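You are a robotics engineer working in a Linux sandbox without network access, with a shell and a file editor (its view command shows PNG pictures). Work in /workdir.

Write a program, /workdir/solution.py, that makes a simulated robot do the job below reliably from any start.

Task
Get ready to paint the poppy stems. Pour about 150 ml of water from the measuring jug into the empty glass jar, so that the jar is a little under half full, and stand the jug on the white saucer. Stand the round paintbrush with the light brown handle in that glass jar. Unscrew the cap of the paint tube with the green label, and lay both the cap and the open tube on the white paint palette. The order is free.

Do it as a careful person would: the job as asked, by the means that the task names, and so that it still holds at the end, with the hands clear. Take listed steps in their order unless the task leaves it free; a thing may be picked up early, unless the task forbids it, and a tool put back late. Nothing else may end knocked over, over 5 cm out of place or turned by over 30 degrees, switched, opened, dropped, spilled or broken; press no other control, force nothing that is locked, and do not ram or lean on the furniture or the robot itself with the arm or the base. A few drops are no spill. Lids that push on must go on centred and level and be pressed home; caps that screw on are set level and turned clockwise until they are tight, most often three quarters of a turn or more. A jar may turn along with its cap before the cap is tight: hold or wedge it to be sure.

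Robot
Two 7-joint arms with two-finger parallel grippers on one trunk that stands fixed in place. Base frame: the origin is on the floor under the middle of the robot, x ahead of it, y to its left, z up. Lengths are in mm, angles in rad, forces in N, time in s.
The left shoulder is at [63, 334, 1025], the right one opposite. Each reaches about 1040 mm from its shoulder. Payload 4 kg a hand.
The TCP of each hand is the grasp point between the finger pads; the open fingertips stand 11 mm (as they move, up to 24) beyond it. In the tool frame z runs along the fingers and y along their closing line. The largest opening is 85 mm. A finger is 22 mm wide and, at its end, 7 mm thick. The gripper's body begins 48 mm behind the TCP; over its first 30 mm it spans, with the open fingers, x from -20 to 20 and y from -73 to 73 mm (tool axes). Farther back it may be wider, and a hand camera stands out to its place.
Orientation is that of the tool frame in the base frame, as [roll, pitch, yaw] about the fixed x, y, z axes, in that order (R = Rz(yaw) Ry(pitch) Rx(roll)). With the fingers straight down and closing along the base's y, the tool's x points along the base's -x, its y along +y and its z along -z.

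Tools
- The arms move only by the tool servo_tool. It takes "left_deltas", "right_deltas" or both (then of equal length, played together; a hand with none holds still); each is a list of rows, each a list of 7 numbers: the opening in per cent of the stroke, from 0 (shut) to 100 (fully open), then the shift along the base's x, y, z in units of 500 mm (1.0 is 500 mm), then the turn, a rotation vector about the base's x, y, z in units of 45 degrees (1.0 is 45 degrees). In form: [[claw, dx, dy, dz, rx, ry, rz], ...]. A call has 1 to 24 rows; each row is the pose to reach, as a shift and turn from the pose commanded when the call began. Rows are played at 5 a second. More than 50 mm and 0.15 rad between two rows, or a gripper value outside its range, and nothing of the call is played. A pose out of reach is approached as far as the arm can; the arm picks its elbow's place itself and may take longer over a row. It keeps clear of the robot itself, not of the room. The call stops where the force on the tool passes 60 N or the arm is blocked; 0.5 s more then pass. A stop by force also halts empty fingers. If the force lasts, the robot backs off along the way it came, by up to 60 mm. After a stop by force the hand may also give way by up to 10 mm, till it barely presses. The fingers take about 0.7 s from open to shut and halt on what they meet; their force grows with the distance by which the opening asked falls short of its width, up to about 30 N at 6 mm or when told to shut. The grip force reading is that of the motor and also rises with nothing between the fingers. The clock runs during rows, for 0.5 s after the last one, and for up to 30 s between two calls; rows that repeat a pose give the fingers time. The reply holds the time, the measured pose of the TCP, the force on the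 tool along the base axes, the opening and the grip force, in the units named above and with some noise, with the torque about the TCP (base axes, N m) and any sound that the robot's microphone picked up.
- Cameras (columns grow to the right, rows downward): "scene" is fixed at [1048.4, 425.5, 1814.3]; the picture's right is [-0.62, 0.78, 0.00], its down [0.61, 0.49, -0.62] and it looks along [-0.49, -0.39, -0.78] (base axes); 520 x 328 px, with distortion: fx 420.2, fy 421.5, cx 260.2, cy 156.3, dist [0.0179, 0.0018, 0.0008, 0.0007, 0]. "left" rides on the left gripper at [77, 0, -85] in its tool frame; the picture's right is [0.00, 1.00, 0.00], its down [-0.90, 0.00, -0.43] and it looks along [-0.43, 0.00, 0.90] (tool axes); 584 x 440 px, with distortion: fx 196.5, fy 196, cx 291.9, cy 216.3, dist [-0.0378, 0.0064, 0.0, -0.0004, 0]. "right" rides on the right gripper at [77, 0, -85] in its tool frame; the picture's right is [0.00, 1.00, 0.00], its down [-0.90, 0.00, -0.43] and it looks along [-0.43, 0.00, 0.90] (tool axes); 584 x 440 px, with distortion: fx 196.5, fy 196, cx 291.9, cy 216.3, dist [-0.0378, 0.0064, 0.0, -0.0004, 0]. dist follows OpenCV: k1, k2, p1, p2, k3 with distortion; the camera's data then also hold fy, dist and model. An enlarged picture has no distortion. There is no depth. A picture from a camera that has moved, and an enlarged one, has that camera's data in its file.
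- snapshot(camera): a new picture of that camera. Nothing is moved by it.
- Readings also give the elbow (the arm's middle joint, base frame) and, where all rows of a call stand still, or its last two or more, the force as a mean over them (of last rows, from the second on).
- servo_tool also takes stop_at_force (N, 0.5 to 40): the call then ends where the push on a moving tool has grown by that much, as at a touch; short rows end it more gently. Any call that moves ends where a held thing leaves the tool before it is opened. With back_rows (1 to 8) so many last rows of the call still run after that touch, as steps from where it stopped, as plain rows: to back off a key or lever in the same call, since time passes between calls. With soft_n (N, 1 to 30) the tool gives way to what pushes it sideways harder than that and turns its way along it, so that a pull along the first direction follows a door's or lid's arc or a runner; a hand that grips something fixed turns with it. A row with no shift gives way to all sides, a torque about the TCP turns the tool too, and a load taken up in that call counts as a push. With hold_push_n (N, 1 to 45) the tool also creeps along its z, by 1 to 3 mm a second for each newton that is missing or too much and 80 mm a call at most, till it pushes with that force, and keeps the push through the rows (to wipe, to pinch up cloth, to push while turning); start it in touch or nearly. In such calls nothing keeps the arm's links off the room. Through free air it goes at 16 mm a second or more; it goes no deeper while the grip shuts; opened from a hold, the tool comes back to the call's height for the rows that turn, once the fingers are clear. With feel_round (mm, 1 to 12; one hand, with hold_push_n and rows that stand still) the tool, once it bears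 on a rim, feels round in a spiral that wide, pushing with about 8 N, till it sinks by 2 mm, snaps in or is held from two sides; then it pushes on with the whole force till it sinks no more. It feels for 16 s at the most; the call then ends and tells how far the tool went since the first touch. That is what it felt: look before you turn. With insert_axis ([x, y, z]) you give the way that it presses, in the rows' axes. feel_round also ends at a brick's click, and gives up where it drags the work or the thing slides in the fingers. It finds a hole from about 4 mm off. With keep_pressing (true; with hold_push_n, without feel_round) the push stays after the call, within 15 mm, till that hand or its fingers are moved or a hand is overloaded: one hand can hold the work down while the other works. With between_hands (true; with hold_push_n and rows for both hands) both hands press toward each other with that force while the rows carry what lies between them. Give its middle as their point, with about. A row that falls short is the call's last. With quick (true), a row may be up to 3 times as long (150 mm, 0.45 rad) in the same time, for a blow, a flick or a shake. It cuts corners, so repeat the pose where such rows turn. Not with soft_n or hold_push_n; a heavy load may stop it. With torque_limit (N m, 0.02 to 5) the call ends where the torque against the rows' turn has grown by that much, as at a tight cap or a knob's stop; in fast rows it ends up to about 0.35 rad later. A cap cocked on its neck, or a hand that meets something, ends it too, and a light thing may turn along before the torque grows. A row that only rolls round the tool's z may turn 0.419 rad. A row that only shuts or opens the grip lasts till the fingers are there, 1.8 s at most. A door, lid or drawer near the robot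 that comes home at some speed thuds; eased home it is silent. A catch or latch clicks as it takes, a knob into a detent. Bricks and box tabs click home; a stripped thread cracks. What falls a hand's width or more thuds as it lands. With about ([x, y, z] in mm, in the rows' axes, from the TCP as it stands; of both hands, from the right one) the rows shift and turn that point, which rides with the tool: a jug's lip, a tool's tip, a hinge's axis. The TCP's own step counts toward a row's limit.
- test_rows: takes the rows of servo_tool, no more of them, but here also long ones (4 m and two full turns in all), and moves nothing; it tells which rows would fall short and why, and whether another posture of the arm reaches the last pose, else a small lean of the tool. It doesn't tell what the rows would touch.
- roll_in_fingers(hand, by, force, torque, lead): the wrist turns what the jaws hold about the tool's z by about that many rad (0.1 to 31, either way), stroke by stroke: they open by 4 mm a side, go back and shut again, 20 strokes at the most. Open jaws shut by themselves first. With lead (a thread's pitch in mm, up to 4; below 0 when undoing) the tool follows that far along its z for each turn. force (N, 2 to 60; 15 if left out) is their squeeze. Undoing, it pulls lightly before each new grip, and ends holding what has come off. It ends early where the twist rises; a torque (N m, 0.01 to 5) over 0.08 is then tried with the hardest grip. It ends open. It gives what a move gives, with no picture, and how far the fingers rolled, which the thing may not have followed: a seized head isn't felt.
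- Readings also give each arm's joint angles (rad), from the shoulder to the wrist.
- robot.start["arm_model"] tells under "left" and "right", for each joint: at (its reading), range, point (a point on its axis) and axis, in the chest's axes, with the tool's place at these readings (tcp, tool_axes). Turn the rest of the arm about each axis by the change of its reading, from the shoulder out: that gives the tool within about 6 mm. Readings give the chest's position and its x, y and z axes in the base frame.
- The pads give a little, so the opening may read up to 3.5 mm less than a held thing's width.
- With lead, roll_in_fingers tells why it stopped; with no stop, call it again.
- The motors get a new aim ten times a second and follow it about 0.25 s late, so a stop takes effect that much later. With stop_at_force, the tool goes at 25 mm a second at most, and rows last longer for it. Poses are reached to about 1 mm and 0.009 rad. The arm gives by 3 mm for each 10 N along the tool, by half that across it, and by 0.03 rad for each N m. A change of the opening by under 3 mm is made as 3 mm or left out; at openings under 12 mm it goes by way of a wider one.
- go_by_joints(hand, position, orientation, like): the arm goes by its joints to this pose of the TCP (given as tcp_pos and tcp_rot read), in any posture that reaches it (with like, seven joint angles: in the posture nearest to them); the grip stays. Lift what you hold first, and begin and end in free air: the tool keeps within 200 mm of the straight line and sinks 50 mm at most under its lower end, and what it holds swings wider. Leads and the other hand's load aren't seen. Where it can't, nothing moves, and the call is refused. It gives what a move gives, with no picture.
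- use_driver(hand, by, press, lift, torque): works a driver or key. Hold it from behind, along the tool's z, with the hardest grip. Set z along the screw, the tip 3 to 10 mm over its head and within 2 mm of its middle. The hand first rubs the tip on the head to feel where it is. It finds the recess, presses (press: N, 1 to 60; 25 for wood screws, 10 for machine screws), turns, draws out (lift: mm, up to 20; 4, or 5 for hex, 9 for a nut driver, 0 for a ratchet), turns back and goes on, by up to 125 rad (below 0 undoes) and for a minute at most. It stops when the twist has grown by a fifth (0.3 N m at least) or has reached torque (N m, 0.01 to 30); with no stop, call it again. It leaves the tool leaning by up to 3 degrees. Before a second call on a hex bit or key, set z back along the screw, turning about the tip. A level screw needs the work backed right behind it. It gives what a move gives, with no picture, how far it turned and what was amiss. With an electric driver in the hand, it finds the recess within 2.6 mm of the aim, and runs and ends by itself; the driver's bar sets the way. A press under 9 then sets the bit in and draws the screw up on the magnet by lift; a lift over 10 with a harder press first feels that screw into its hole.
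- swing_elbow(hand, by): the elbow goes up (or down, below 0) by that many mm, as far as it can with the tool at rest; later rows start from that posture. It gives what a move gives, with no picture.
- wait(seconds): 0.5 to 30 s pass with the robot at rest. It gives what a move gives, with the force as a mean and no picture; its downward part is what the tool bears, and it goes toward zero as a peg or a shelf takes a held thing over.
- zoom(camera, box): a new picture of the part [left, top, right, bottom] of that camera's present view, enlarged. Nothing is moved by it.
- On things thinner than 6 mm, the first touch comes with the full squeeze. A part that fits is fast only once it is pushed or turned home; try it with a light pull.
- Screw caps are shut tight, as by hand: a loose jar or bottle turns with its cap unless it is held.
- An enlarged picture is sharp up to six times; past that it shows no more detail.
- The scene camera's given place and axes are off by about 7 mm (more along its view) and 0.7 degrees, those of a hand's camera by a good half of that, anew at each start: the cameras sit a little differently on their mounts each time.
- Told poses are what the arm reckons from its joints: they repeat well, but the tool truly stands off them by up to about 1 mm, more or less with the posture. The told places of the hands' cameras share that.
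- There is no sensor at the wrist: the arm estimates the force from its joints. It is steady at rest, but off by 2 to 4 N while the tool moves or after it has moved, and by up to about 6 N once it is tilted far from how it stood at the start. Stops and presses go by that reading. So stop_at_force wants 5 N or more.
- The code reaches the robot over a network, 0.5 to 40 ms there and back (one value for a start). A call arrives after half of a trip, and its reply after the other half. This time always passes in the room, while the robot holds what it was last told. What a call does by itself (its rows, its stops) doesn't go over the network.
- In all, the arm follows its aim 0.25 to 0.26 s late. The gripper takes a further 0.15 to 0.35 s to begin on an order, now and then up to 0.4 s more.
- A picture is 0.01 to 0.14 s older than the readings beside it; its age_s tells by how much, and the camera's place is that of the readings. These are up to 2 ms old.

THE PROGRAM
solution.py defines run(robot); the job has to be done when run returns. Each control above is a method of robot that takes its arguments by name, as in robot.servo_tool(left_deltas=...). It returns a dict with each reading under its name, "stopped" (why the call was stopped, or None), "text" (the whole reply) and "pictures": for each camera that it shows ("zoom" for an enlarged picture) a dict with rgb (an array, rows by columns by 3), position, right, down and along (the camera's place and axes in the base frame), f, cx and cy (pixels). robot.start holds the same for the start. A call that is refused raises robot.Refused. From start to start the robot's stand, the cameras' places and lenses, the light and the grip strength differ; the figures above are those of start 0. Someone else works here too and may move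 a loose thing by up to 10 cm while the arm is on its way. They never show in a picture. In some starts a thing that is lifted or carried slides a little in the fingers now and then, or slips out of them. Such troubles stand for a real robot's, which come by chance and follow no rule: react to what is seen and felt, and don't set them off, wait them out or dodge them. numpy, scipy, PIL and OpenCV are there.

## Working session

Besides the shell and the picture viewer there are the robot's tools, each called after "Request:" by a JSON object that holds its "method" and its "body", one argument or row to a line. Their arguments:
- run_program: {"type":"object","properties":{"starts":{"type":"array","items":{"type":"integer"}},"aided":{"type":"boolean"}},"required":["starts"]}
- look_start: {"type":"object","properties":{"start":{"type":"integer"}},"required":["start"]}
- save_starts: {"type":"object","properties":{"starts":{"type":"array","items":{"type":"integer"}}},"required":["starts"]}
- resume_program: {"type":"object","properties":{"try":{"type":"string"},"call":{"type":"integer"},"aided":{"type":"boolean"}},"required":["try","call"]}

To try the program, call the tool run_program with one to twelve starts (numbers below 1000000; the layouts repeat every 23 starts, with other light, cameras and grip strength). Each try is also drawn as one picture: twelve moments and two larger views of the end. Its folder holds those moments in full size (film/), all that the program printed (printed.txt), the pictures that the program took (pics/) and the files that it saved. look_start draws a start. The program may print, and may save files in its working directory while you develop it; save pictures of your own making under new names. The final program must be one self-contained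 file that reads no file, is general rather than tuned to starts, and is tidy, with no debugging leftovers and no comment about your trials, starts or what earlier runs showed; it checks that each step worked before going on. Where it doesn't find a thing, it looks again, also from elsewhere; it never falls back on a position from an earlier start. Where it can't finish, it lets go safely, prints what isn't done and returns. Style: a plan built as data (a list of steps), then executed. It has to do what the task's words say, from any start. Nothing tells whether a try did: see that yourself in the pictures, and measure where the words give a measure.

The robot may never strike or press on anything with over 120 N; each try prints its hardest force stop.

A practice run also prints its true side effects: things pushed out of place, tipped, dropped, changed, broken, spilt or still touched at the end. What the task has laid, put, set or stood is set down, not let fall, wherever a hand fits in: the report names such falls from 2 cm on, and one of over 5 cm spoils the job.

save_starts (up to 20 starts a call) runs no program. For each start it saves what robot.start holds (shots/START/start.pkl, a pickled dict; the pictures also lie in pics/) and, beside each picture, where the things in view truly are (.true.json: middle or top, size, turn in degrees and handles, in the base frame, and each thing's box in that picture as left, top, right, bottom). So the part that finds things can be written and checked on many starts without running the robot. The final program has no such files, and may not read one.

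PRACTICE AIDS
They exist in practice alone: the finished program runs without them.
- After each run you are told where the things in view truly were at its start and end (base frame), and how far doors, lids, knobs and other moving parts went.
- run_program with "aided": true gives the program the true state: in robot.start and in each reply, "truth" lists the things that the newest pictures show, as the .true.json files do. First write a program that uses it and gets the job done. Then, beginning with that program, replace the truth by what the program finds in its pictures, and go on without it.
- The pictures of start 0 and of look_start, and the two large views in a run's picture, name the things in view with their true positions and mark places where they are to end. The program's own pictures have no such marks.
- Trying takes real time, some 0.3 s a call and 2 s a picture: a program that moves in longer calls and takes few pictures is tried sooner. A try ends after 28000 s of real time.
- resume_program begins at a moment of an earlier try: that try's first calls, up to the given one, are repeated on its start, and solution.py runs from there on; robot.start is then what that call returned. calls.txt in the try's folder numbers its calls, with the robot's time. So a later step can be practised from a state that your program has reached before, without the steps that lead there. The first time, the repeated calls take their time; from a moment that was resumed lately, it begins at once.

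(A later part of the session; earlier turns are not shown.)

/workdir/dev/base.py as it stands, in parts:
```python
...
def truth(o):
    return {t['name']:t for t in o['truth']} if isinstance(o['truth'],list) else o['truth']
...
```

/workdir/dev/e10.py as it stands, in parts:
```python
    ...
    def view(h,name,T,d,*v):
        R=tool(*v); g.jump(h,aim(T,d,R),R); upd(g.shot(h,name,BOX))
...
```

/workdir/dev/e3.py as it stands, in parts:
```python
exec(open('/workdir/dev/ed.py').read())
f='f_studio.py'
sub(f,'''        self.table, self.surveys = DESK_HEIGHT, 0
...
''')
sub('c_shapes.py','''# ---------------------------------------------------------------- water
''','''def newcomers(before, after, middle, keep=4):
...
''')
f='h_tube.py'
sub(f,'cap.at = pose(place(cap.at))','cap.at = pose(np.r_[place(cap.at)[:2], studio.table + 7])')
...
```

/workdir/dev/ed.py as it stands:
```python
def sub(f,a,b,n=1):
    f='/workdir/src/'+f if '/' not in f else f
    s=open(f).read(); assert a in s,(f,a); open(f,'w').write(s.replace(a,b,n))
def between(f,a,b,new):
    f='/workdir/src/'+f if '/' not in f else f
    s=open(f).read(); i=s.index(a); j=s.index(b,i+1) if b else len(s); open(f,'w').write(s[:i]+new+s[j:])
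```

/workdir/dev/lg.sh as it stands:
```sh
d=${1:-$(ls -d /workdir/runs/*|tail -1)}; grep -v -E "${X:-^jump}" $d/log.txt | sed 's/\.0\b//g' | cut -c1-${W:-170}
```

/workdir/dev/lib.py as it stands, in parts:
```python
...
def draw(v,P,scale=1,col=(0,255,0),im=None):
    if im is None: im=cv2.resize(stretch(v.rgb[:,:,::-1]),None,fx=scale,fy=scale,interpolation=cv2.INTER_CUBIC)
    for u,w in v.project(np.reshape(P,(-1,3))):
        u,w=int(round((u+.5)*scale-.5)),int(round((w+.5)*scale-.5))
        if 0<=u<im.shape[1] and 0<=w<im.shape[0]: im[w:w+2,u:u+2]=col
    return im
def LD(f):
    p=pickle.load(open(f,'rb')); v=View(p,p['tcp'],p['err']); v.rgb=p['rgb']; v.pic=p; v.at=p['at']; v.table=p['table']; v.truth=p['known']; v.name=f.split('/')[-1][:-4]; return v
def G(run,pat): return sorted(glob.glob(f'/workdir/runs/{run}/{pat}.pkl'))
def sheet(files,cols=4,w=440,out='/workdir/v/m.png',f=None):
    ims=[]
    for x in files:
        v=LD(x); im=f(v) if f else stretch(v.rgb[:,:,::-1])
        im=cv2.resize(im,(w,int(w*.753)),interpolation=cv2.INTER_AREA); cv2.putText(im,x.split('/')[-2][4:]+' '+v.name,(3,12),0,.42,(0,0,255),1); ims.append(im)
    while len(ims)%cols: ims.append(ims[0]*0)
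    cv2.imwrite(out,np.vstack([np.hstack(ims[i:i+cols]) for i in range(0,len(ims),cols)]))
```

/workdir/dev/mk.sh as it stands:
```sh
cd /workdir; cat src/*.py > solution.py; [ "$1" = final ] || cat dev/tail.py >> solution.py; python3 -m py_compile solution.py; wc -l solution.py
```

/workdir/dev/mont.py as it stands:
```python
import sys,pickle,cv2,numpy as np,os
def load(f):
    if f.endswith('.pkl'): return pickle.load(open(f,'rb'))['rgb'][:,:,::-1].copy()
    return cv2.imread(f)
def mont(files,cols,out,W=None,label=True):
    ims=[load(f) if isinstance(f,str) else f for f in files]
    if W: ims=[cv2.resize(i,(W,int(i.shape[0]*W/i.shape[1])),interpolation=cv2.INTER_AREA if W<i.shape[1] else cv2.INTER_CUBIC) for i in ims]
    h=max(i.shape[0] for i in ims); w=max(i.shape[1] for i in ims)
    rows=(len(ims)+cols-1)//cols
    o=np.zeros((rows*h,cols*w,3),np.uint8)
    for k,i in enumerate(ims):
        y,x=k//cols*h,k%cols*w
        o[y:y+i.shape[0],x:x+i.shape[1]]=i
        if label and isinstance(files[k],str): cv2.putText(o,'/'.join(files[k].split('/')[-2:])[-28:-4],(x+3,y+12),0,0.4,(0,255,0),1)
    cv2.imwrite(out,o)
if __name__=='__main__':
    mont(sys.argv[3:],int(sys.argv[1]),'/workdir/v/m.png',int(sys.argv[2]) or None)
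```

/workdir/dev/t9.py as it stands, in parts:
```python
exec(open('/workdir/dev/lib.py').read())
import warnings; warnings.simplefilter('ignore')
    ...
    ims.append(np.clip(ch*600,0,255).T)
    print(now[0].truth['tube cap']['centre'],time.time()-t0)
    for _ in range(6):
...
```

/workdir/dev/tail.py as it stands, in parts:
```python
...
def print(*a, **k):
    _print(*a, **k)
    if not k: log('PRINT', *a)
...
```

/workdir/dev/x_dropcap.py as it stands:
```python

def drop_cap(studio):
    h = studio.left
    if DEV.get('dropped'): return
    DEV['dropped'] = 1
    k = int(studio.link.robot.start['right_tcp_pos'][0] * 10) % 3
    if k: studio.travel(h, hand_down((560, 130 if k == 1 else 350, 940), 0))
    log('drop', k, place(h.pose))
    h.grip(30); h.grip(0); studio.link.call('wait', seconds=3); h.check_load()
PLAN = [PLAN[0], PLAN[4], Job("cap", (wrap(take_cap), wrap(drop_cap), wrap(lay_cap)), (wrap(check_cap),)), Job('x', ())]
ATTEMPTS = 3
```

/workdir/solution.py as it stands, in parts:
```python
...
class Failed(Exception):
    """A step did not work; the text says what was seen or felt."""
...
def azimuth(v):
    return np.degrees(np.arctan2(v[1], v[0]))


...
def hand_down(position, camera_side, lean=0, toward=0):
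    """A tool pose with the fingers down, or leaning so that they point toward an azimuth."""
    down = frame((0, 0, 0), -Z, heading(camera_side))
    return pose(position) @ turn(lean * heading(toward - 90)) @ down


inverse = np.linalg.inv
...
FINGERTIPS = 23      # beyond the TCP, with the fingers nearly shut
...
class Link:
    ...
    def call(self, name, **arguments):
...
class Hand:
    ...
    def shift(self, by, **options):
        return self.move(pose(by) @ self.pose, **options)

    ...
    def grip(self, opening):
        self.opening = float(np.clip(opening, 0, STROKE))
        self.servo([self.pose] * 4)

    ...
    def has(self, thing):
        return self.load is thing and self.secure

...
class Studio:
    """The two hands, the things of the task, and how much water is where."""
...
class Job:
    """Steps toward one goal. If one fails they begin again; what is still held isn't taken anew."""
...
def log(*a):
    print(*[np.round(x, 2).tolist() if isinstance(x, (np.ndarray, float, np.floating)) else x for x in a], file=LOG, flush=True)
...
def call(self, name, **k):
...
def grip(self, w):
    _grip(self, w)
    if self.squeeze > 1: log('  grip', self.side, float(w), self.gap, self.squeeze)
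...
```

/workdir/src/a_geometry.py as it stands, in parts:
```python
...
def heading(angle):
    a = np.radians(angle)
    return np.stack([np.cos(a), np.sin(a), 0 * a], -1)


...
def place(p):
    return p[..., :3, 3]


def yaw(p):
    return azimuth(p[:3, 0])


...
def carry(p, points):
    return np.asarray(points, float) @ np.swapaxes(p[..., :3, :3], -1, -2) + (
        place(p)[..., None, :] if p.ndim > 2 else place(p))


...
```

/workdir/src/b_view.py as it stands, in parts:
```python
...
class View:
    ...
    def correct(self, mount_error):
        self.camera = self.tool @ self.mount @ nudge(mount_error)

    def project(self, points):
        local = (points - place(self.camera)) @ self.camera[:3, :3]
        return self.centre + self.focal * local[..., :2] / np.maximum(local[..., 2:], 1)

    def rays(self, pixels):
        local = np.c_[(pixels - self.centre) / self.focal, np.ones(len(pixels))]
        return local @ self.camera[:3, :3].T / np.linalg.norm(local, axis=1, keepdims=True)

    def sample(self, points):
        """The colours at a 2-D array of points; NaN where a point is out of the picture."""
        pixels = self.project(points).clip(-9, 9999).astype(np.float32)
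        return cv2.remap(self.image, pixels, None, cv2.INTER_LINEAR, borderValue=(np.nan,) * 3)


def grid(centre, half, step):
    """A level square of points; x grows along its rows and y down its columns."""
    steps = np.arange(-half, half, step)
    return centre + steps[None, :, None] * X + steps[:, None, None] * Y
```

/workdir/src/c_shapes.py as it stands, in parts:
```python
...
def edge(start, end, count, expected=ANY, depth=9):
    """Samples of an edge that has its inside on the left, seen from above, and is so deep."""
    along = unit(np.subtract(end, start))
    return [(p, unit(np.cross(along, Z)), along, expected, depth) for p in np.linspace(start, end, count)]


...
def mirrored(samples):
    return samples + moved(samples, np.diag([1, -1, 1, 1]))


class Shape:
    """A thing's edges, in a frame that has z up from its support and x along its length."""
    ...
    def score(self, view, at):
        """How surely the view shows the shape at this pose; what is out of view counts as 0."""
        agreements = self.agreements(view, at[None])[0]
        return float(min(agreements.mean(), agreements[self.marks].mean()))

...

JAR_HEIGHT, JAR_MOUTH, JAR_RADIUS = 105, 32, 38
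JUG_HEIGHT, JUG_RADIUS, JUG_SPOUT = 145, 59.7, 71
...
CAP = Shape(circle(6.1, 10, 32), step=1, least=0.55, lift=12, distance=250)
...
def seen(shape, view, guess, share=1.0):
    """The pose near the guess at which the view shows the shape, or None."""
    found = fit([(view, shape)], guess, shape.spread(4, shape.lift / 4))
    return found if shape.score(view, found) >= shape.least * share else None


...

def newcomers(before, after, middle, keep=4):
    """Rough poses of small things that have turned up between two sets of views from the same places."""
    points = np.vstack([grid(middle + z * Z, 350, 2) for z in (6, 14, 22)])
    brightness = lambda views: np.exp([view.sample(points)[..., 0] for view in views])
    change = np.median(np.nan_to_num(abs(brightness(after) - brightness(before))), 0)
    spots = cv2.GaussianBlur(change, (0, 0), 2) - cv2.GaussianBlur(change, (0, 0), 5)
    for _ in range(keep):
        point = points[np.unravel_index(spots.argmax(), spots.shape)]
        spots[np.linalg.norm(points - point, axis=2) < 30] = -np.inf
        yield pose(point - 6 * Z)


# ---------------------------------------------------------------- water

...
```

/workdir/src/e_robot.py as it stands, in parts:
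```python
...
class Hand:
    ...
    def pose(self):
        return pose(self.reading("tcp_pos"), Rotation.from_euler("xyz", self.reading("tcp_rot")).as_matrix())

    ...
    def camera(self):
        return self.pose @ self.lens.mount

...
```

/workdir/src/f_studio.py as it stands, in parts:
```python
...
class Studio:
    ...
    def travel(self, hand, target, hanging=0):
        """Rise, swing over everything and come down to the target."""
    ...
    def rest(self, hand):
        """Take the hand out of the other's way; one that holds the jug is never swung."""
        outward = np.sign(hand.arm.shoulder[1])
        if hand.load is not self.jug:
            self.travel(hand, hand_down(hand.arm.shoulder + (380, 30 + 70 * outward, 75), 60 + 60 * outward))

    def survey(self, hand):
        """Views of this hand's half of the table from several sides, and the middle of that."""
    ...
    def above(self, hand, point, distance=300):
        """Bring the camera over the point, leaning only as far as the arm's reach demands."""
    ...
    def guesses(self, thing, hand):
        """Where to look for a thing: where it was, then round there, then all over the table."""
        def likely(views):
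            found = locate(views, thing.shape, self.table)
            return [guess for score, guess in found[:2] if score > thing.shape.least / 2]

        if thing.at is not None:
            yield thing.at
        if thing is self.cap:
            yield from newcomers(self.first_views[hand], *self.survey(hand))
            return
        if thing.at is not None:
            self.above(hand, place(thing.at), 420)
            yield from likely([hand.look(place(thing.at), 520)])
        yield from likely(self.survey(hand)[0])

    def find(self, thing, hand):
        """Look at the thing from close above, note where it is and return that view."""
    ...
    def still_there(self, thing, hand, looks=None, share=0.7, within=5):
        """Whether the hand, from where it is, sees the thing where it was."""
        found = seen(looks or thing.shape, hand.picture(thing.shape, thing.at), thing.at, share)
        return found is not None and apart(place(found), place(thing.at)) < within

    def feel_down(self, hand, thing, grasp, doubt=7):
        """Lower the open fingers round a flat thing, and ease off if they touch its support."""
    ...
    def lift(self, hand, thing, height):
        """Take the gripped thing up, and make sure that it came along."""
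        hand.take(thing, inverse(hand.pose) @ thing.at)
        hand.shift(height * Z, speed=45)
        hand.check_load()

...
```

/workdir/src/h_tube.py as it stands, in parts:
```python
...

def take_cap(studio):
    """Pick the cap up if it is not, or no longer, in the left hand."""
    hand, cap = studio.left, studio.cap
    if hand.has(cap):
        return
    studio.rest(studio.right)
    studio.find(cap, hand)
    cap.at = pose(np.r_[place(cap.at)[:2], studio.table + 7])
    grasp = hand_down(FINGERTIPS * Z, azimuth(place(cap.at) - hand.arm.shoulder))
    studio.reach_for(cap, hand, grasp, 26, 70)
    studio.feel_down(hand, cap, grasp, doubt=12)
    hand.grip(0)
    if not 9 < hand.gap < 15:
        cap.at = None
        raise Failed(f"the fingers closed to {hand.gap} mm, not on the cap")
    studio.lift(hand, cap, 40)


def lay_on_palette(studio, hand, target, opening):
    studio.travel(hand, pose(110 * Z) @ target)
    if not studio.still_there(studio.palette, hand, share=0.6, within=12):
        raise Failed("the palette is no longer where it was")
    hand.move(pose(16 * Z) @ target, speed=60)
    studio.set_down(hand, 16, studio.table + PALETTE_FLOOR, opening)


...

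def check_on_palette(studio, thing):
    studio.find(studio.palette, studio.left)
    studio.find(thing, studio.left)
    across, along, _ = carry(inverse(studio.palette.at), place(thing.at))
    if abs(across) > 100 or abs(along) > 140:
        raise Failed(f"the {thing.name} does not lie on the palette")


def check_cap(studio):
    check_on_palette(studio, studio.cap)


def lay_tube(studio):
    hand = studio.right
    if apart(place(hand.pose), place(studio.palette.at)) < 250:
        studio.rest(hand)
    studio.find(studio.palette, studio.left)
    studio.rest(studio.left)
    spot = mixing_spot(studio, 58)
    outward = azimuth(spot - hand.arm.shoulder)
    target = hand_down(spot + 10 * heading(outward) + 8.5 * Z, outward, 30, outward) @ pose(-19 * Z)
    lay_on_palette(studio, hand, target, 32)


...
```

```bash
cd /workdir; cat > dev/t10.py <<'E'
exec(open('/workdir/dev/lib.py').read())
fs=[G('041_start4','019*')[0],G('041_start4','028*')[0],G('041_start11','019*')[0],G('041_start11','028*')[0],G('041_start0','019*')[0],G('041_start0','024*')[0],G('041_start4','031*')[0],G('041_start11','020*')[0]]
L=Shape(mirrored(edge((5,6.4,6.4),(-5,6.4,6.4),8)+edge((5.8,1,12),(5.8,5,10),4)+edge((-5.8,5,10),(-5.8,1,12),4)),step=1,turn_step=45,least=.55,lift=12,distance=250)
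def f(v):
    c=np.array(v.truth['tube cap']['centre'])-6*Z
    if np.abs(v.project(c)-[292,220]).max()>200:
        r=v.rays(np.array([[292,220.]]))[0]; c=place(v.camera)+r*(v.table+8-v.camera[2,3])/r[2]
    p=seen(L,v,pose(c),-9); q=seen(CAP,v,pose(c),-9); print(v.name,round(L.score(v,p),2),round(CAP.score(v,q),2),place(p)-c,yaw(p),v.truth['tube cap']['yaw'])
    return draw(v,carry(p,L.points),1)
sheet(fs,f=f)
E
python3 dev/t10.py
```

```text
019_take_cap_l 0.45 0.33 [-0.53  1.   -5.72] 2.319073440674361 -178.0
028_take_cap_l 0.34 0.34 [-0.2   1.08 -5.01] 3.6294535212604324 -178.0
019_take_cap_l 0.6 0.4 [-1.8   0.93  7.15] 41.51726908786468 40.0
028_take_cap_l 0.6 0.38 [-1.96  0.85  6.84] 41.58054964230295 40.0
019_take_cap_l 0.43 0.79 [-0.96 -0.7   2.23] -3.8287929260723863 -151.0
024_check_cap_l 0.39 0.76 [-1.49 -1.27 -2.08] 71.78497057249832 -150.0
031_take_cap_l 0.3 0.51 [8.47 5.69 5.42] -64.71719341758312 -178.0
020_take_cap_l 0.52 0.48 [-0.21  2.79 -8.72] 9.562301601843215 40.0
```

View /workdir/v/m.png

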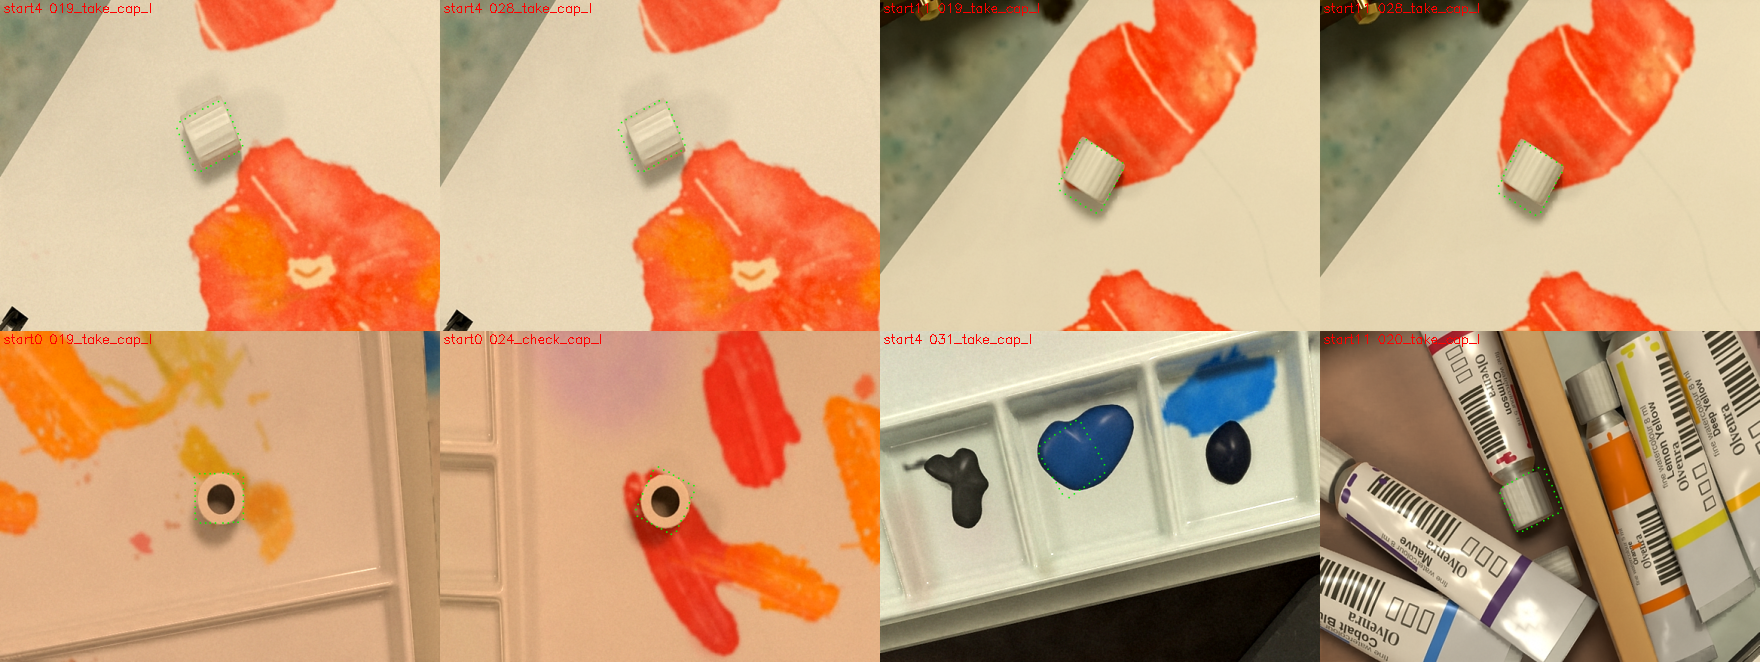

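```bash
cd /workdir; cat > dev/t9.py <<'E'
exec(open('/workdir/dev/lib.py').read())
for r,a in (('041_start4',1),('041_start4',10),('041_start11',1),('041_start11',10),('041_start0',1)):
    now=[LD(f) for f in G(r,'*take_cap_l')[a:a+4]]; then=[LD(f) for f in G(r,'*look_round_l')]
    for v in then: v.correct(now[0].pic['err'])
    mid=np.array([555,266,now[0].table]); t0=time.time()
    points=np.vstack([grid(mid+z*Z,350,2) for z in (6,14,22)])
    br=lambda views: np.exp([view.sample(points)[..., 0] for view in views])
    ch=np.median(np.nan_to_num(abs(br(now)-br(then))),0)
    sm=cv2.GaussianBlur(ch,(0,0),2)-cv2.GaussianBlur(ch,(0,0),5)
    o=[]
    for _ in range(3):
        y,x=np.unravel_index(sm.argmax(),sm.shape); o.append((points[y,x]-now[-1].truth['tube cap']['centre'],round(float(sm[y,x]),1))); sm[np.linalg.norm(points-points[y,x],axis=2)<30]=-1
    print(r,o)
E
python3 dev/t9.py
```

```text
041_start4 [(array([-4.  ,  1.  , -7.54]), 35.8), (array([-296.  ,  293.  ,    0.46]), 4.5), (array([-302.  ,  259.  ,    0.46]), 3.6)]
041_start4 [(array([-4.  ,  1.  , -7.54]), 34.9), (array([140.  ,  47.  ,  -7.54]), 4.9), (array([84.  , 45.  ,  0.46]), 4.1)]
041_start11 [(array([2.  , 0.  , 1.92]), 24.2), (array([114.  ,  -8.  ,  -6.08]), 4.2), (array([52.  , 26.  ,  1.92]), 3.2)]
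041_start11 [(array([2.  , 0.  , 1.92]), 24.2), (array([102.  ,  -6.  , -14.08]), 4.0), (array([-308.  ,  170.  ,  -14.08]), 3.8)]
041_start0 [(array([-2.  , -2.  ,  8.18]), 19.1), (array([ -38.  , -380.  ,    8.18]), 6.2), (array([ 186.  , -218.  ,    8.18]), 5.7)]
```

```bash
cd /workdir; cat > dev/e4.py <<'E'
exec(open('/workdir/dev/ed.py').read())
sub('f_studio.py','''        if thing is self.cap:
            yield from newcomers(self.first_views[hand], *self.survey(hand))
            return
        if thing.at is not None:
''','')
between('c_shapes.py','def newcomers(','# ---------------------------------------------------------------- water','''def newcomer(before, after, middle):
    """Where a small thing has turned up between two sets of views from the same places, or None."""
    points = np.vstack([grid(middle + z * Z, 350, 2) for z in (6, 14, 22)])
    brightness = lambda views: np.exp([view.sample(points)[..., 0] for view in views])
    change = np.median(np.nan_to_num(abs(brightness(after) - brightness(before))), 0)
    spots = cv2.GaussianBlur(change, (0, 0), 2) - cv2.GaussianBlur(change, (0, 0), 5)
    return points[np.unravel_index(spots.argmax(), spots.shape)] if spots.max() > 10 else None


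''')
f='h_tube.py'
between(f,'def take_cap(','def lay_on_palette','''def find_cap(studio):
    """A cap that is not where it was let go may lie any way up; it is told by being new on the table."""
    hand, cap = studio.left, studio.cap
    if cap.at is not None:
        studio.above(hand, place(cap.at), CAP.distance)
        if studio.still_there(cap, hand, share=1, within=8):
            return
    point = newcomer(studio.first_views[hand], *studio.survey(hand))
    if point is None:
        raise Failed("the cap was not found")
    cap.at = pose(np.r_[point[:2], studio.table + 7])


def take_cap(studio):
    hand, cap = studio.left, studio.cap
    if hand.has(cap):
        return
    cap.at = None
    find_cap(studio)
    grasp = hand_down(FINGERTIPS * Z, azimuth(place(cap.at) - hand.arm.shoulder))
    hand.grip(32)
    studio.travel(hand, pose(35 * Z) @ cap.at @ grasp)
    studio.feel_down(hand, cap, grasp, doubt=12)
    hand.grip(0)
    if not 9 < hand.gap < 16:
        raise Failed(f"the fingers closed to {hand.gap} mm, not on the cap")
    studio.lift(hand, cap, 40)


''')
between(f,'def check_on_palette(','def lay_tube','''def check_on_palette(studio, thing):
    studio.find(studio.palette, studio.left)
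    across, along, _ = carry(inverse(studio.palette.at), place(thing.at))
    if abs(across) > 100 or abs(along) > 140:
        raise Failed(f"the {thing.name} does not lie on the palette")


def check_cap(studio):
    find_cap(studio)
    check_on_palette(studio, studio.cap)


''')
sub(f,'''    studio.rest(studio.right)
    check_on_palette(studio, studio.tube)''','''    studio.rest(studio.right)
    studio.find(studio.tube, studio.left)
    check_on_palette(studio, studio.tube)''')
E
python3 dev/e4.py && bash dev/mk.sh && cat dev/x_dropcap.py >> solution.py; sed -n '/def guesses/,/def find/p' src/f_studio.py
cat > dev/undef.py <<'E'
# undefined and unused names in the final build
import ast,builtins,glob,re,collections
src=''.join(open(f).read() for f in sorted(glob.glob('/workdir/src/*.py'))); t=ast.parse(src)
D=set(dir(builtins)); U=collections.Counter(); top=set()
for n in ast.walk(t):
    if isinstance(n,(ast.FunctionDef,ast.ClassDef)): D.add(n.name); top.add(n.name)
    elif isinstance(n,ast.arg): D.add(n.arg)
    elif isinstance(n,ast.alias): D.add((n.asname or n.name)); top.add(n.asname or n.name)
    elif isinstance(n,ast.ExceptHandler) and n.name: D.add(n.name)
    elif isinstance(n,ast.Name):
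        if isinstance(n.ctx,ast.Store): D.add(n.id); top.add(n.id)
        else: U[n.id]+=1
    elif isinstance(n,ast.Attribute):
        if isinstance(n.ctx,ast.Store): top.add(n.attr)
        else: U['.'+n.attr]+=1
print('undefined',[u for u in U if u[0]!='.' and u not in D]); print('unused',[n for n in top if not U[n] and not U['.'+n]])
print('long',[(i+1,len(l)) for i,l in enumerate(src.split('\n')) if len(l)>120])
E
python3 dev/undef.py
```

```text
1458 solution.py
    def guesses(self, thing, hand):
        """Where to look for a thing: where it was, then round there, then all over the table."""
        def likely(views):
            found = locate(views, thing.shape, self.table)
            return [guess for score, guess in found[:2] if score > thing.shape.least / 2]

        if thing.at is not None:
            yield thing.at
            self.above(hand, place(thing.at), 420)
            yield from likely([hand.look(place(thing.at), 520)])
        yield from likely(self.survey(hand)[0])

    def find(self, thing, hand):
undefined []
unused ['_', 'Callable', '__init__', 'JAR_MOUTH', 'run']
long []
```

```bash
cd /workdir; sed -i '/^from typing import Callable/d' src/a_geometry.py; sed -i 's/^JAR_HEIGHT, JAR_MOUTH, JAR_RADIUS = 105, 32, 38/JAR_HEIGHT, JAR_RADIUS = 105, 38/' src/c_shapes.py
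cat > dev/scen.py <<'E'
# usage: scen.py start:scenario,scenario ...   (appends fault injection to solution.py)
import sys,pickle,subprocess
subprocess.run(['bash','/workdir/dev/mk.sh'])
M={}
for a in sys.argv[1:]:
    s,sc=a.split(':'); st=pickle.load(open(f'/workdir/shots/{s}/start.pkl','rb')); M[tuple(st['right_tcp_pos'])]=sc.split(',')
open('/workdir/solution.py','a').write('\nSCEN=%r\n'%M+open('/workdir/dev/x_scen.py').read())
E
cat > dev/x_scen.py <<'E'
S = []
def due(n):
    if n in S: S.remove(n); log('INJECT', n); return True
rng = np.random.default_rng(1)
def fake(t, d=None): t.at = pose(np.array(d, float) if d is not None else rng.uniform(50, 95) * heading(rng.uniform(0, 360))) @ t.at
def drop(h):
    o = h.opening; h.grip(h.gap + 25); h.link.call('wait', seconds=1); h.grip(o)
_rf = Studio.reach_for
def rf(self, thing, hand, *a, **k):
    if due('mv_' + thing.name.split()[-1]): fake(thing)
    return _rf(self, thing, hand, *a, **k)
Studio.reach_for = rf
_lp = lay_on_palette
def lay_on_palette(st, hand, target, o):
    if due('mv_pal_' + hand.side):
        d = np.array([30., -60, 0]); fake(st.palette, d); target = pose(d) @ target
    return _lp(st, hand, target, o)
def pre(f):
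    def g(st):
        n = f.__name__
        if n == 'bring_jug_to_jar':
            if due('mv_jar1'): fake(st.jar)
            if due('drop_jug1'): drop(st.right)
        if n == 'pour' and due('mv_jar2'): fake(st.jar, (25, -10, 0))
        if n == 'stand_jug':
            if due('mv_saucer'): fake(st.saucer, (-50, 55, 0))
            if due('drop_jug2'): drop(st.right)
            if due('loose_jug'): st.right.secure = False; raise Failed('fake slide')
        if n == 'unscrew_cap' and due('drop_tube1'):
            st.travel(st.right, hand_down((540, -60, st.table + 190), 90, 45, 90)); drop(st.right)
        if n == 'lay_tube' and due('drop_tube2'): drop(st.right)
        if n == 'lay_cap' and due('drop_cap'): drop(st.left)
        if n == 'stand_brush':
            if due('drop_brush'): st.right.shift(100 * Z); drop(st.right)
            if due('mv_jar3'): fake(st.jar)
        return f(st)
    g.__name__ = f.__name__
    return g
PLAN = [Job(j.goal, tuple(map(pre, j.steps)), j.check, j.needs) for j in PLAN]
_run = run
def run(robot):
    global PLAN
    S[:] = SCEN[tuple(robot.start['right_tcp_pos'])]
    if 'nojug' in S: PLAN = PLAN[:1] + PLAN[4:]
    if 'jugonly' in S: PLAN = PLAN[:4] + [Job('x', ())]
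    _run(robot)
E
python3 dev/scen.py 0:nojug,drop_cap,drop_tube2,drop_brush 4:nojug,drop_tube1,drop_cap,mv_paintbrush,mv_jar3 11:mv_jug,mv_jar1,mv_saucer,mv_tube,mv_pal_left,mv_pal_right 14:jugonly,drop_jug1,mv_jar2,loose_jug,drop_jug2
```

```text
1457 solution.py
```

Request:
{"method": "run_program", "body": {
  "starts": [0,4,11,14],
  "aided": true
}}

```text
start 0: the program ran to its end; ended at 825 s after 285 calls; force stops 0; side effects: tube green on the floor; tube green was dropped, not set down; tube green/cap was dropped, not set down; picture: runs/042_start0/film.png
truly, at the start (base frame, mm): measuring jug middle [580.0, -295.0, 822.0], turned -90.0 degrees; glass jar middle [640.0, -160.0, 802.0], turned -90.0 degrees; saucer middle [780.0, -410.0, 760.0], turned -90.0 degrees; round paintbrush middle [578.0, -26.0, 769.0], turned 168.0 degrees; sap green paint tube middle [511.0, -143.0, 757.0], turned 1.0 degrees; paint palette middle [517.0, 366.0, 765.0], turned -84.0 degrees
truly, at the end (base frame, mm): measuring jug middle [580.0, -294.0, 822.0], turned -90.0 degrees; glass jar middle [640.0, -160.0, 802.0], turned -90.0 degrees; saucer middle [780.0, -410.0, 760.0], turned -90.0 degrees; round paintbrush middle [644.0, -151.0, 825.0], turned -35.0 degrees; sap green paint tube middle [228.0, -124.0, 31.0], turned 29.0 degrees; paint palette middle [517.0, 366.0, 765.0], turned -84.0 degrees; palette lid middle [516.0, 362.0, 754.0], turned -84.0 degrees; tube cap middle [577.0, 403.0, 767.0], turned 90.0 degrees; pencil sketch middle [564.0, 641.0, 750.0], its own corners [[447.0, 780.0, 751.0], [472.0, 484.0, 750.0], [681.0, 502.0, 750.0], [656.0, 798.0, 750.0]], 100% lying open
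truly, parts that move: poppy page turns from 0 (shut) to 160 (open) degrees: -0 at the start, -0 to -0 on the way, -0 at the end; bamboo slats turns from 62 (shut) to 0 (open) degrees: 62.3 at the start, 62.3 to 62.3 on the way, 62.3 at the end; bamboo slats turns from 62 (shut) to 0 (open) degrees: 62.3 at the start, 62.3 to 62.3 on the way, 62.3 at the end; bamboo slats turns from 30 (shut) to 0 (open) degrees: 2.3 at the start, 2.3 to 2.3 on the way, 2.3 at the end; bamboo slats turns from 115 (shut) to 0 (open) degrees: 115.5 at the start, 115.5 to 115.5 on the way, 115.5 at the end; bamboo slats turns from 30 (shut) to 0 (open) degrees: -0 at the start, -0 to -0 on the way, -0 at the end; bamboo slats turns from 30 (shut) to 0 (open) degrees: 0 at the start, 0 to 0 on the way, 0 at the end
lay_cap: the cap did not stay in the fingers
check_cap: the cap was not found
take_cap: the cap was not found
take_cap: the cap was not found
take_cap: the cap was not found
take_cap: the cap was not found
lay_tube: the paint tube did not stay in the fingers
take_tube: the paint tube was not found
take_tube: the paint tube was not found
take_tube: the paint tube was not found
take_tube: the paint tube was not found
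take_tube: the paint tube was not found
stand_brush: the paintbrush did not stay in the fingers
Not done: the cap is on the palette; the open tube is on the palette

start 4: the program ran to its end; ended at 919 s after 341 calls; force stops 0; side effects: tube green/cap was dropped, not set down; tube green was dropped, not set down; picture: runs/042_start4/film.png
truly, at the start (base frame, mm): measuring jug middle [530.0, -345.0, 822.0], turned -90.0 degrees; glass jar middle [590.0, -210.0, 802.0], turned -90.0 degrees; saucer middle [730.0, -460.0, 760.0], turned -90.0 degrees; round paintbrush middle [528.0, -76.0, 769.0], turned 168.0 degrees; sap green paint tube middle [461.0, -193.0, 757.0], turned 1.0 degrees; paint palette middle [467.0, 316.0, 765.0], turned -84.0 degrees; tube cap middle [460.0, -154.0, 759.0], turned 1.0 degrees; poppy page middle [539.0, 19.0, 765.0], turned to -0.0 degrees (shut 0.0, open 160.0); sketchbook middle [533.0, 30.0, 761.0], turned -61.0 degrees; poppy study card middle [700.0, -280.0, 750.0], turned -86.0 degrees
truly, at the end (base frame, mm): measuring jug middle [530.0, -345.0, 822.0], turned -90.0 degrees; glass jar middle [590.0, -210.0, 802.0], turned -90.0 degrees; saucer middle [730.0, -460.0, 760.0], turned -90.0 degrees; round paintbrush middle [98.0, 174.0, 49.0], turned -141.0 degrees; sap green paint tube middle [526.0, 256.0, 768.0], turned 140.0 degrees; paint palette middle [467.0, 316.0, 765.0], turned -84.0 degrees; palette lid middle [466.0, 312.0, 754.0], turned -84.0 degrees; pencil sketch middle [514.0, 591.0, 750.0], its own corners [[397.0, 730.0, 751.0], [422.0, 434.0, 750.0], [631.0, 452.0, 750.0], [606.0, 748.0, 750.0]], 100% lying open; poppy study card middle [700.0, -280.0, 750.0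], turned -86.0 degrees; tube cap middle [500.0, 152.0, 757.0], turned -70.0 degrees
truly, parts that move: poppy page turns from 0 (shut) to 160 (open) degrees: -0 at the start, -0 to -0 on the way, -0 at the end; brass hook turns from 0 (shut) to 80 (open) degrees: 80 at the start, 80 to 80 on the way, 80 at the end; bamboo slats turns from 62 (shut) to 0 (open) degrees: 62.3 at the start, 62.3 to 62.3 on the way, 62.3 at the end; bamboo slats turns from 30 (shut) to 0 (open) degrees: 2.3 at the start, 2.3 to 2.3 on the way, 2.3 at the end; bamboo slats turns from 115 (shut) to 0 (open) degrees: 115.5 at the start, 115.5 to 115.5 on the way, 115.5 at the end; bamboo slats turns from 30 (shut) to 0 (open) degrees: -0 at the start, -0 to -0 on the way, -0 at the end; bamboo slats turns from 34 (shut) to 0 (open) degrees: 33.7 at the start, 33.7 to 33.7 on the way, 33.7 at the end; bamboo slats turns from 30 (shut) to 0 (open) degrees: 0 at the start, 0 to 0 on the way, 0 at the end
unscrew_cap: the paint tube did not stay in the fingers
lay_cap: the cap did not stay in the fingers
take_cap: the fingers closed to 0.0 mm, not on the cap
take_cap: the fingers closed to 0.0 mm, not on the cap
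take_cap: the fingers closed to 0.0 mm, not on the cap
take_cap: the fingers closed to 0.0 mm, not on the cap
take_cap: the fingers closed to 0.0 mm, not on the cap
take_brush: the paintbrush was not found
take_brush: the paintbrush was not found
take_brush: the paintbrush was not found
take_brush: the paintbrush was not found
take_brush: the paintbrush was not found
take_brush: the paintbrush was not found
Not done: the cap is on the palette; the brush stands in the jar

start 11: the program ran to its end; ended at 630 s after 280 calls; force stops 0; side effects: none; picture: runs/042_start11/film.png
truly, at the start (base frame, mm): measuring jug middle [530.0, -295.0, 822.0], turned -90.0 degrees; glass jar middle [590.0, -160.0, 802.0], turned -90.0 degrees; saucer middle [730.0, -410.0, 760.0], turned -90.0 degrees; round paintbrush middle [528.0, -26.0, 769.0], turned 168.0 degrees; sap green paint tube middle [461.0, -143.0, 757.0], turned 1.0 degrees; paint palette middle [467.0, 366.0, 765.0], turned -84.0 degrees; poppy page middle [539.0, 69.0, 765.0], turned to -0.0 degrees (shut 0.0, open 160.0); sketchbook middle [533.0, 80.0, 761.0], turned -61.0 degrees; tube cap middle [460.0, -104.0, 759.0], turned 1.0 degrees
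truly, at the end (base frame, mm): measuring jug middle [719.0, -399.0, 834.0], turned 135.0 degrees; glass jar middle [590.0, -160.0, 802.0], turned -90.0 degrees; saucer middle [730.0, -410.0, 760.0], turned -90.0 degrees; round paintbrush middle [594.0, -151.0, 825.0], turned -42.0 degrees; sap green paint tube middle [524.0, 307.0, 768.0], turned -34.0 degrees; paint palette middle [467.0, 366.0, 765.0], turned -84.0 degrees; tube cap middle [519.0, 404.0, 766.0], turned 90.0 degrees; palette lid middle [466.0, 362.0, 754.0], turned -84.0 degrees; pencil sketch middle [514.0, 641.0, 750.0], its own corners [[397.0, 780.0, 751.0], [422.0, 484.0, 750.0], [631.0, 502.0, 750.0], [606.0, 798.0, 750.0]], 100% lying open; terracotta water pot middle [695.0, 280.0, 795.0], turned -90.0 degrees
truly, parts that move: poppy page turns from 0 (shut) to 160 (open) degrees: -0 at the start, -0 to -0 on the way, -0 at the end; bamboo slats turns from 62 (shut) to 0 (open) degrees: 62.3 at the start, 62.3 to 62.3 on the way, 62.3 at the end; bamboo slats turns from 115 (shut) to 0 (open) degrees: 115.5 at the start, 115.5 to 115.5 on the way, 115.5 at the end; bamboo slats turns from 30 (shut) to 0 (open) degrees: 2.3 at the start, 2.3 to 2.3 on the way, 2.3 at the end; bamboo slats turns from 30 (shut) to 0 (open) degrees: -0 at the start, -0 to -0 on the way, -0 at the end; bamboo slats turns from 115 (shut) to 0 (open) degrees: 115.5 at the start, 115.5 to 115.5 on the way, 115.5 at the end; bamboo slats turns from 30 (shut) to 0 (open) degrees: 0 at the start, 0 to 0 on the way, 0 at the end; bamboo slats turns from 34 (shut) to 0 (open) degrees: 33.7 at the start, 33.7 to 33.7 on the way, 33.7 at the end
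take_jug: the measuring jug is no longer where it was
stand_jug: the saucer was not under the jug
take_tube: the paint tube is no longer where it was
lay_cap: the palette is no longer where it was
lay_tube: the palette is no longer where it was
All done.

start 14: the program ran to its end; ended at 309 s after 150 calls; force stops 0; side effects: none; picture: runs/042_start14/film.png
truly, at the start (base frame, mm): measuring jug middle [530.0, -345.0, 822.0], turned -90.0 degrees; glass jar middle [590.0, -210.0, 802.0], turned -90.0 degrees; saucer middle [730.0, -460.0, 760.0], turned -90.0 degrees; round paintbrush middle [528.0, -76.0, 769.0], turned 168.0 degrees; sap green paint tube middle [461.0, -193.0, 757.0], turned 1.0 degrees; paint palette middle [467.0, 316.0, 765.0], turned -84.0 degrees; poppy page middle [539.0, 19.0, 765.0], turned to -0.0 degrees (shut 0.0, open 160.0); sketchbook middle [533.0, 30.0, 761.0], turned -61.0 degrees; violet paint tube middle [712.0, 125.0, 760.0], turned 6.0 degrees; terracotta water pot middle [695.0, 230.0, 795.0], turned -90.0 degrees; cobalt blue paint tube middle [739.0, 128.0, 765.0], turned -41.0 degrees; mauve paint tube middle [748.0, 105.0, 767.0], turned -51.0 degrees; orange paint tube middle [737.0, 55.0, 754.0], turned -82.0 degrees; tube cap middle [754.0, 83.0, 760.0], turned 97.0 degrees; wooden paint box middle [749.0, 124.0, 765.0], turned -84.0 degrees; lemon yellow paint tube middle [752.0, 44.0, 757.0], turned -80.0 degrees
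truly, at the end (base frame, mm): measuring jug middle [719.0, -448.0, 834.0], turned 134.0 degrees; glass jar middle [590.0, -210.0, 802.0], turned -90.0 degrees; saucer middle [729.0, -460.0, 760.0], turned -90.0 degrees; round paintbrush middle [528.0, -76.0, 769.0], turned 168.0 degrees; sap green paint tube middle [461.0, -193.0, 757.0], turned 1.0 degrees; paint palette middle [467.0, 316.0, 765.0], turned -84.0 degrees; palette lid middle [466.0, 312.0, 754.0], turned -84.0 degrees; pencil sketch middle [514.0, 591.0, 750.0], its own corners [[397.0, 730.0, 751.0], [422.0, 434.0, 750.0], [631.0, 452.0, 750.0], [606.0, 748.0, 750.0]], 100% lying open; tube cap middle [460.0, -154.0, 759.0], turned 1.0 degrees; poppy study card middle [700.0, -274.0, 750.0], turned -86.0 degrees
truly, parts that move: poppy page turns from 0 (shut) to 160 (open) degrees: -0 at the start, -0 to -0 on the way, -0 at the end; brass hook turns from 0 (shut) to 80 (open) degrees: 80 at the start, 80 to 80 on the way, 80 at the end; bamboo slats turns from 62 (shut) to 0 (open) degrees: 62.3 at the start, 62.3 to 62.3 on the way, 62.3 at the end; bamboo slats turns from 115 (shut) to 0 (open) degrees: 115.5 at the start, 115.5 to 115.5 on the way, 115.5 at the end; bamboo slats turns from 30 (shut) to 0 (open) degrees: 2.3 at the start, 2.3 to 2.3 on the way, 2.3 at the end; bamboo slats turns from 62 (shut) to 0 (open) degrees: 62.3 at the start, 62.3 to 62.3 on the way, 62.3 at the end; bamboo slats turns from 30 (shut) to 0 (open) degrees: -0 at the start, -0 to -0 on the way, -0 at the end; bamboo slats turns from 30 (shut) to 0 (open) degrees: 0 at the start, 0 to 0 on the way, 0 at the end
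bring_jug_to_jar: stopped in row 3 (right hand): the held thing left the tool
pour: the jar is no longer under the jug's lip
stand_jug: fake slide
All done.
```

```bash
cd /workdir; echo == 0; bash dev/lg.sh runs/042_start0 | sed -n '/INJECT drop_cap/,$p' | cut -c1-140 | grep -v "False" | head -48; echo == 4;  bash dev/lg.sh runs/042_start4 | sed -n '/INJECT drop_tube1/,$p' | cut -c1-140 | head -44
```

```text
== 0
INJECT drop_cap
  inhand 200.2 e cap [-198, 61, 130] z 772 73 90 gap 37.4 0
  grip left 0 0 24.5
lay_cap 203.7 cpu 37
  inhand 213.5 e cap [158, 251, 306] z 772 73 90 gap 0 24.4
  see 014_lay_cap_l palette True 0.42 shift 1.5 err [ 4.4 -2.2  2.5] -0.3
  inhand 215.6 e cap [42, 289, 195] z 772 73 90 gap 0 24.1
  inhand 217 e cap [42, 289, 124] z 772 73 90 gap 0 24.7
  see 015_lay_cap_l palette True 0.21 shift 3.3 err [4.1 1.1 2.5] -0.2
  inhand 219.5 e cap [44, 287, 30] z 772 73 90 gap 0 24.2
PRINT lay_cap: the cap did not stay in the fingers
take_cap 221.2 cpu 37
  inhand 228.9  tube [-16, -1, 17] z 1083 -87 109 gap 19.9 3.9
  stop 268.2 in row 6 (left hand): the force on the tool changed  [603.2, 115, 788.9]
  grip left 0 12.9 29.2
  inhand 272.6 e cap [7, -0, 18] z 812 67 91 gap 12.9 29.7
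lay_cap 272.6 cpu 38
  see 020_lay_cap_l palette True 0.41 shift 0.2 err [ 4.4 -2.4  2.5] -0.3
  see 021_lay_cap_l palette True 0.23 shift 3.2 err [4.2 0.9 2.5] -0.2
  stop 285.4 in row 10 (left hand): the force on the tool changed [569.1, 402.7, 785.2]
check_cap 290.1 cpu 39
PRINT check_cap: the cap was not found
take_cap 317.7 cpu 40
PRINT take_cap: the cap was not found
take_cap 345.8 cpu 41
PRINT take_cap: the cap was not found
take_cap 374 cpu 41
PRINT take_cap: the cap was not found
take_cap 402.1 cpu 42
PRINT take_cap: the cap was not found
take_tube 430.2 cpu 43
INJECT drop_tube2
  inhand 432.4  tube [-223, -232, 1069] z 32 46 34 gap 45.6 0.1
lay_tube 435.9 cpu 43
  see 043_lay_tube_l palette True 0.42 shift 0.5 err [ 4.5 -1.9  2.5] -0.3
  inhand 453.5  tube [-957, 1, 528] z 32 45 34 gap 19.5 0.1
  inhand 454.9  tube [-922, 0, 469] z 32 45 34 gap 19.5 0.1
  see 044_lay_tube_r palette True 0.36 shift 3.4 err [6.1 1.2 2.5] -0.4
  inhand 457.4  tube [-878, -0, 382] z 32 45 34 gap 19.5 0
PRINT lay_tube: the paint tube did not stay in the fingers
take_tube 458.7 cpu 44
PRINT take_tube: the paint tube was not found
take_tube 500.7 cpu 48
PRINT take_tube: the paint tube was not found
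take_tube 543.9 cpu 53
PRINT take_tube: the paint tube was not found
take_tube 586.7 cpu 57
PRINT take_tube: the paint tube was not found
== 4
INJECT drop_tube1
MOVED 135.7 round paintbrush [528, -76, 769] 168 -> [98, 174, 49] -141 90 tcp [443, 435, 1099] [540, -60, 941]
  inhand 135.7  tube [-119, 31, 119] z 773 -176 87 gap 44.5 0
unscrew_cap 138.9 cpu 37
  inhand 139.9  tube [-137, 31, 137] z 773 -176 87 gap 19.1 0.1
  inhand 141.7  tube [-192, 52, 62] z 773 -176 87 gap 19.1 0.1
  inhand 142.8  tube [-172, 53, 47] z 773 -176 87 gap 19.1 0.1
PRINT unscrew_cap: the paint tube did not stay in the fingers
take_tube 144.1 cpu 37
  see 012_take_tube_r paint tube False -0.03 shift 8.3 err [-74.8 -39.6  14.8] 173.6
  see 014_take_tube_r paint tube True 0.58 shift 3.5 err [-1.1 -0.8 21.4] -177.6
  see 015_take_tube_r paint tube True 0.58 shift 2.6 err [-3.7 -0.5 24.5] -177.3
  stop 171 in row 10 (right hand): the force on the tool change [570.1, -50.3, 792.6]
  pinch 1.5 19.9 3.7
  inhand 176.1  tube [-17, -1, 19] z 810 -177 87 gap 19.9 3.1
unscrew_cap 176.1 cpu 39
  follow 016_unscrew_cap_r [0.65, 0.68] [0.37, -0.01] tcp [7, 0, 29] err [0.6 0.3 2.4] was [ 0.2 -0.4  2. ] tilt 33.3/52
  roll ]|fingers rolled: -11.345|strokes: 4|stopped: it has come off its thread and is still held gaps 12.5 19.9 2.9
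  inhand 246.8 e cap [2, -0, 20] z 960 121 57 gap 12.5 25.8
take_cap 249.4 cpu 39
INJECT drop_cap
  inhand 251.1 e cap [-138, 168, 103] z 757 -70 90 gap 37.4 0
  grip left 0 0 21
lay_cap 254.5 cpu 39
  inhand 264.3 e cap [119, 158, 319] z 757 -70 90 gap 0 21.6
  see 018_lay_cap_l palette True 0.43 shift 2 err [ 2.4 -0.1  1.1] -0.3
  inhand 266.3 e cap [-21, 203, 209] z 757 -70 90 gap 0 20.9
  inhand 267.6 e cap [-21, 202, 137] z 757 -70 90 gap 0 20.6
  see 019_lay_cap_l palette True 0.24 shift 1.5 err [2.8 1.3 1.1] -0.3
  inhand 270.1 e cap [-21, 202, 44] z 757 -70 90 gap 0 20.8
PRINT lay_cap: the cap did not stay in the fingers
take_cap 271.8 cpu 40
  stop 318.8 in row 6 (left hand): the force on the tool changed  [541.5, -11.1, 789.2]
  grip left 0 0 20.7
PRINT take_cap: the fingers closed to 0 mm, not on the cap
take_cap 323.4 cpu 41
  stop 363 in row 5 (left hand): the force on the tool changed  [541.1, -11.3, 789]
  grip left 0 0 21.2
PRINT take_cap: the fingers closed to 0 mm, not on the cap
take_cap 367.6 cpu 42
  stop 407.2 in row 6 (left hand): the force on the tool changed  [540.9, -11.1, 789]
  grip left 0 0 20.9
PRINT take_cap: the fingers closed to 0 mm, not on the cap
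take_cap 411.8 cpu 43
```

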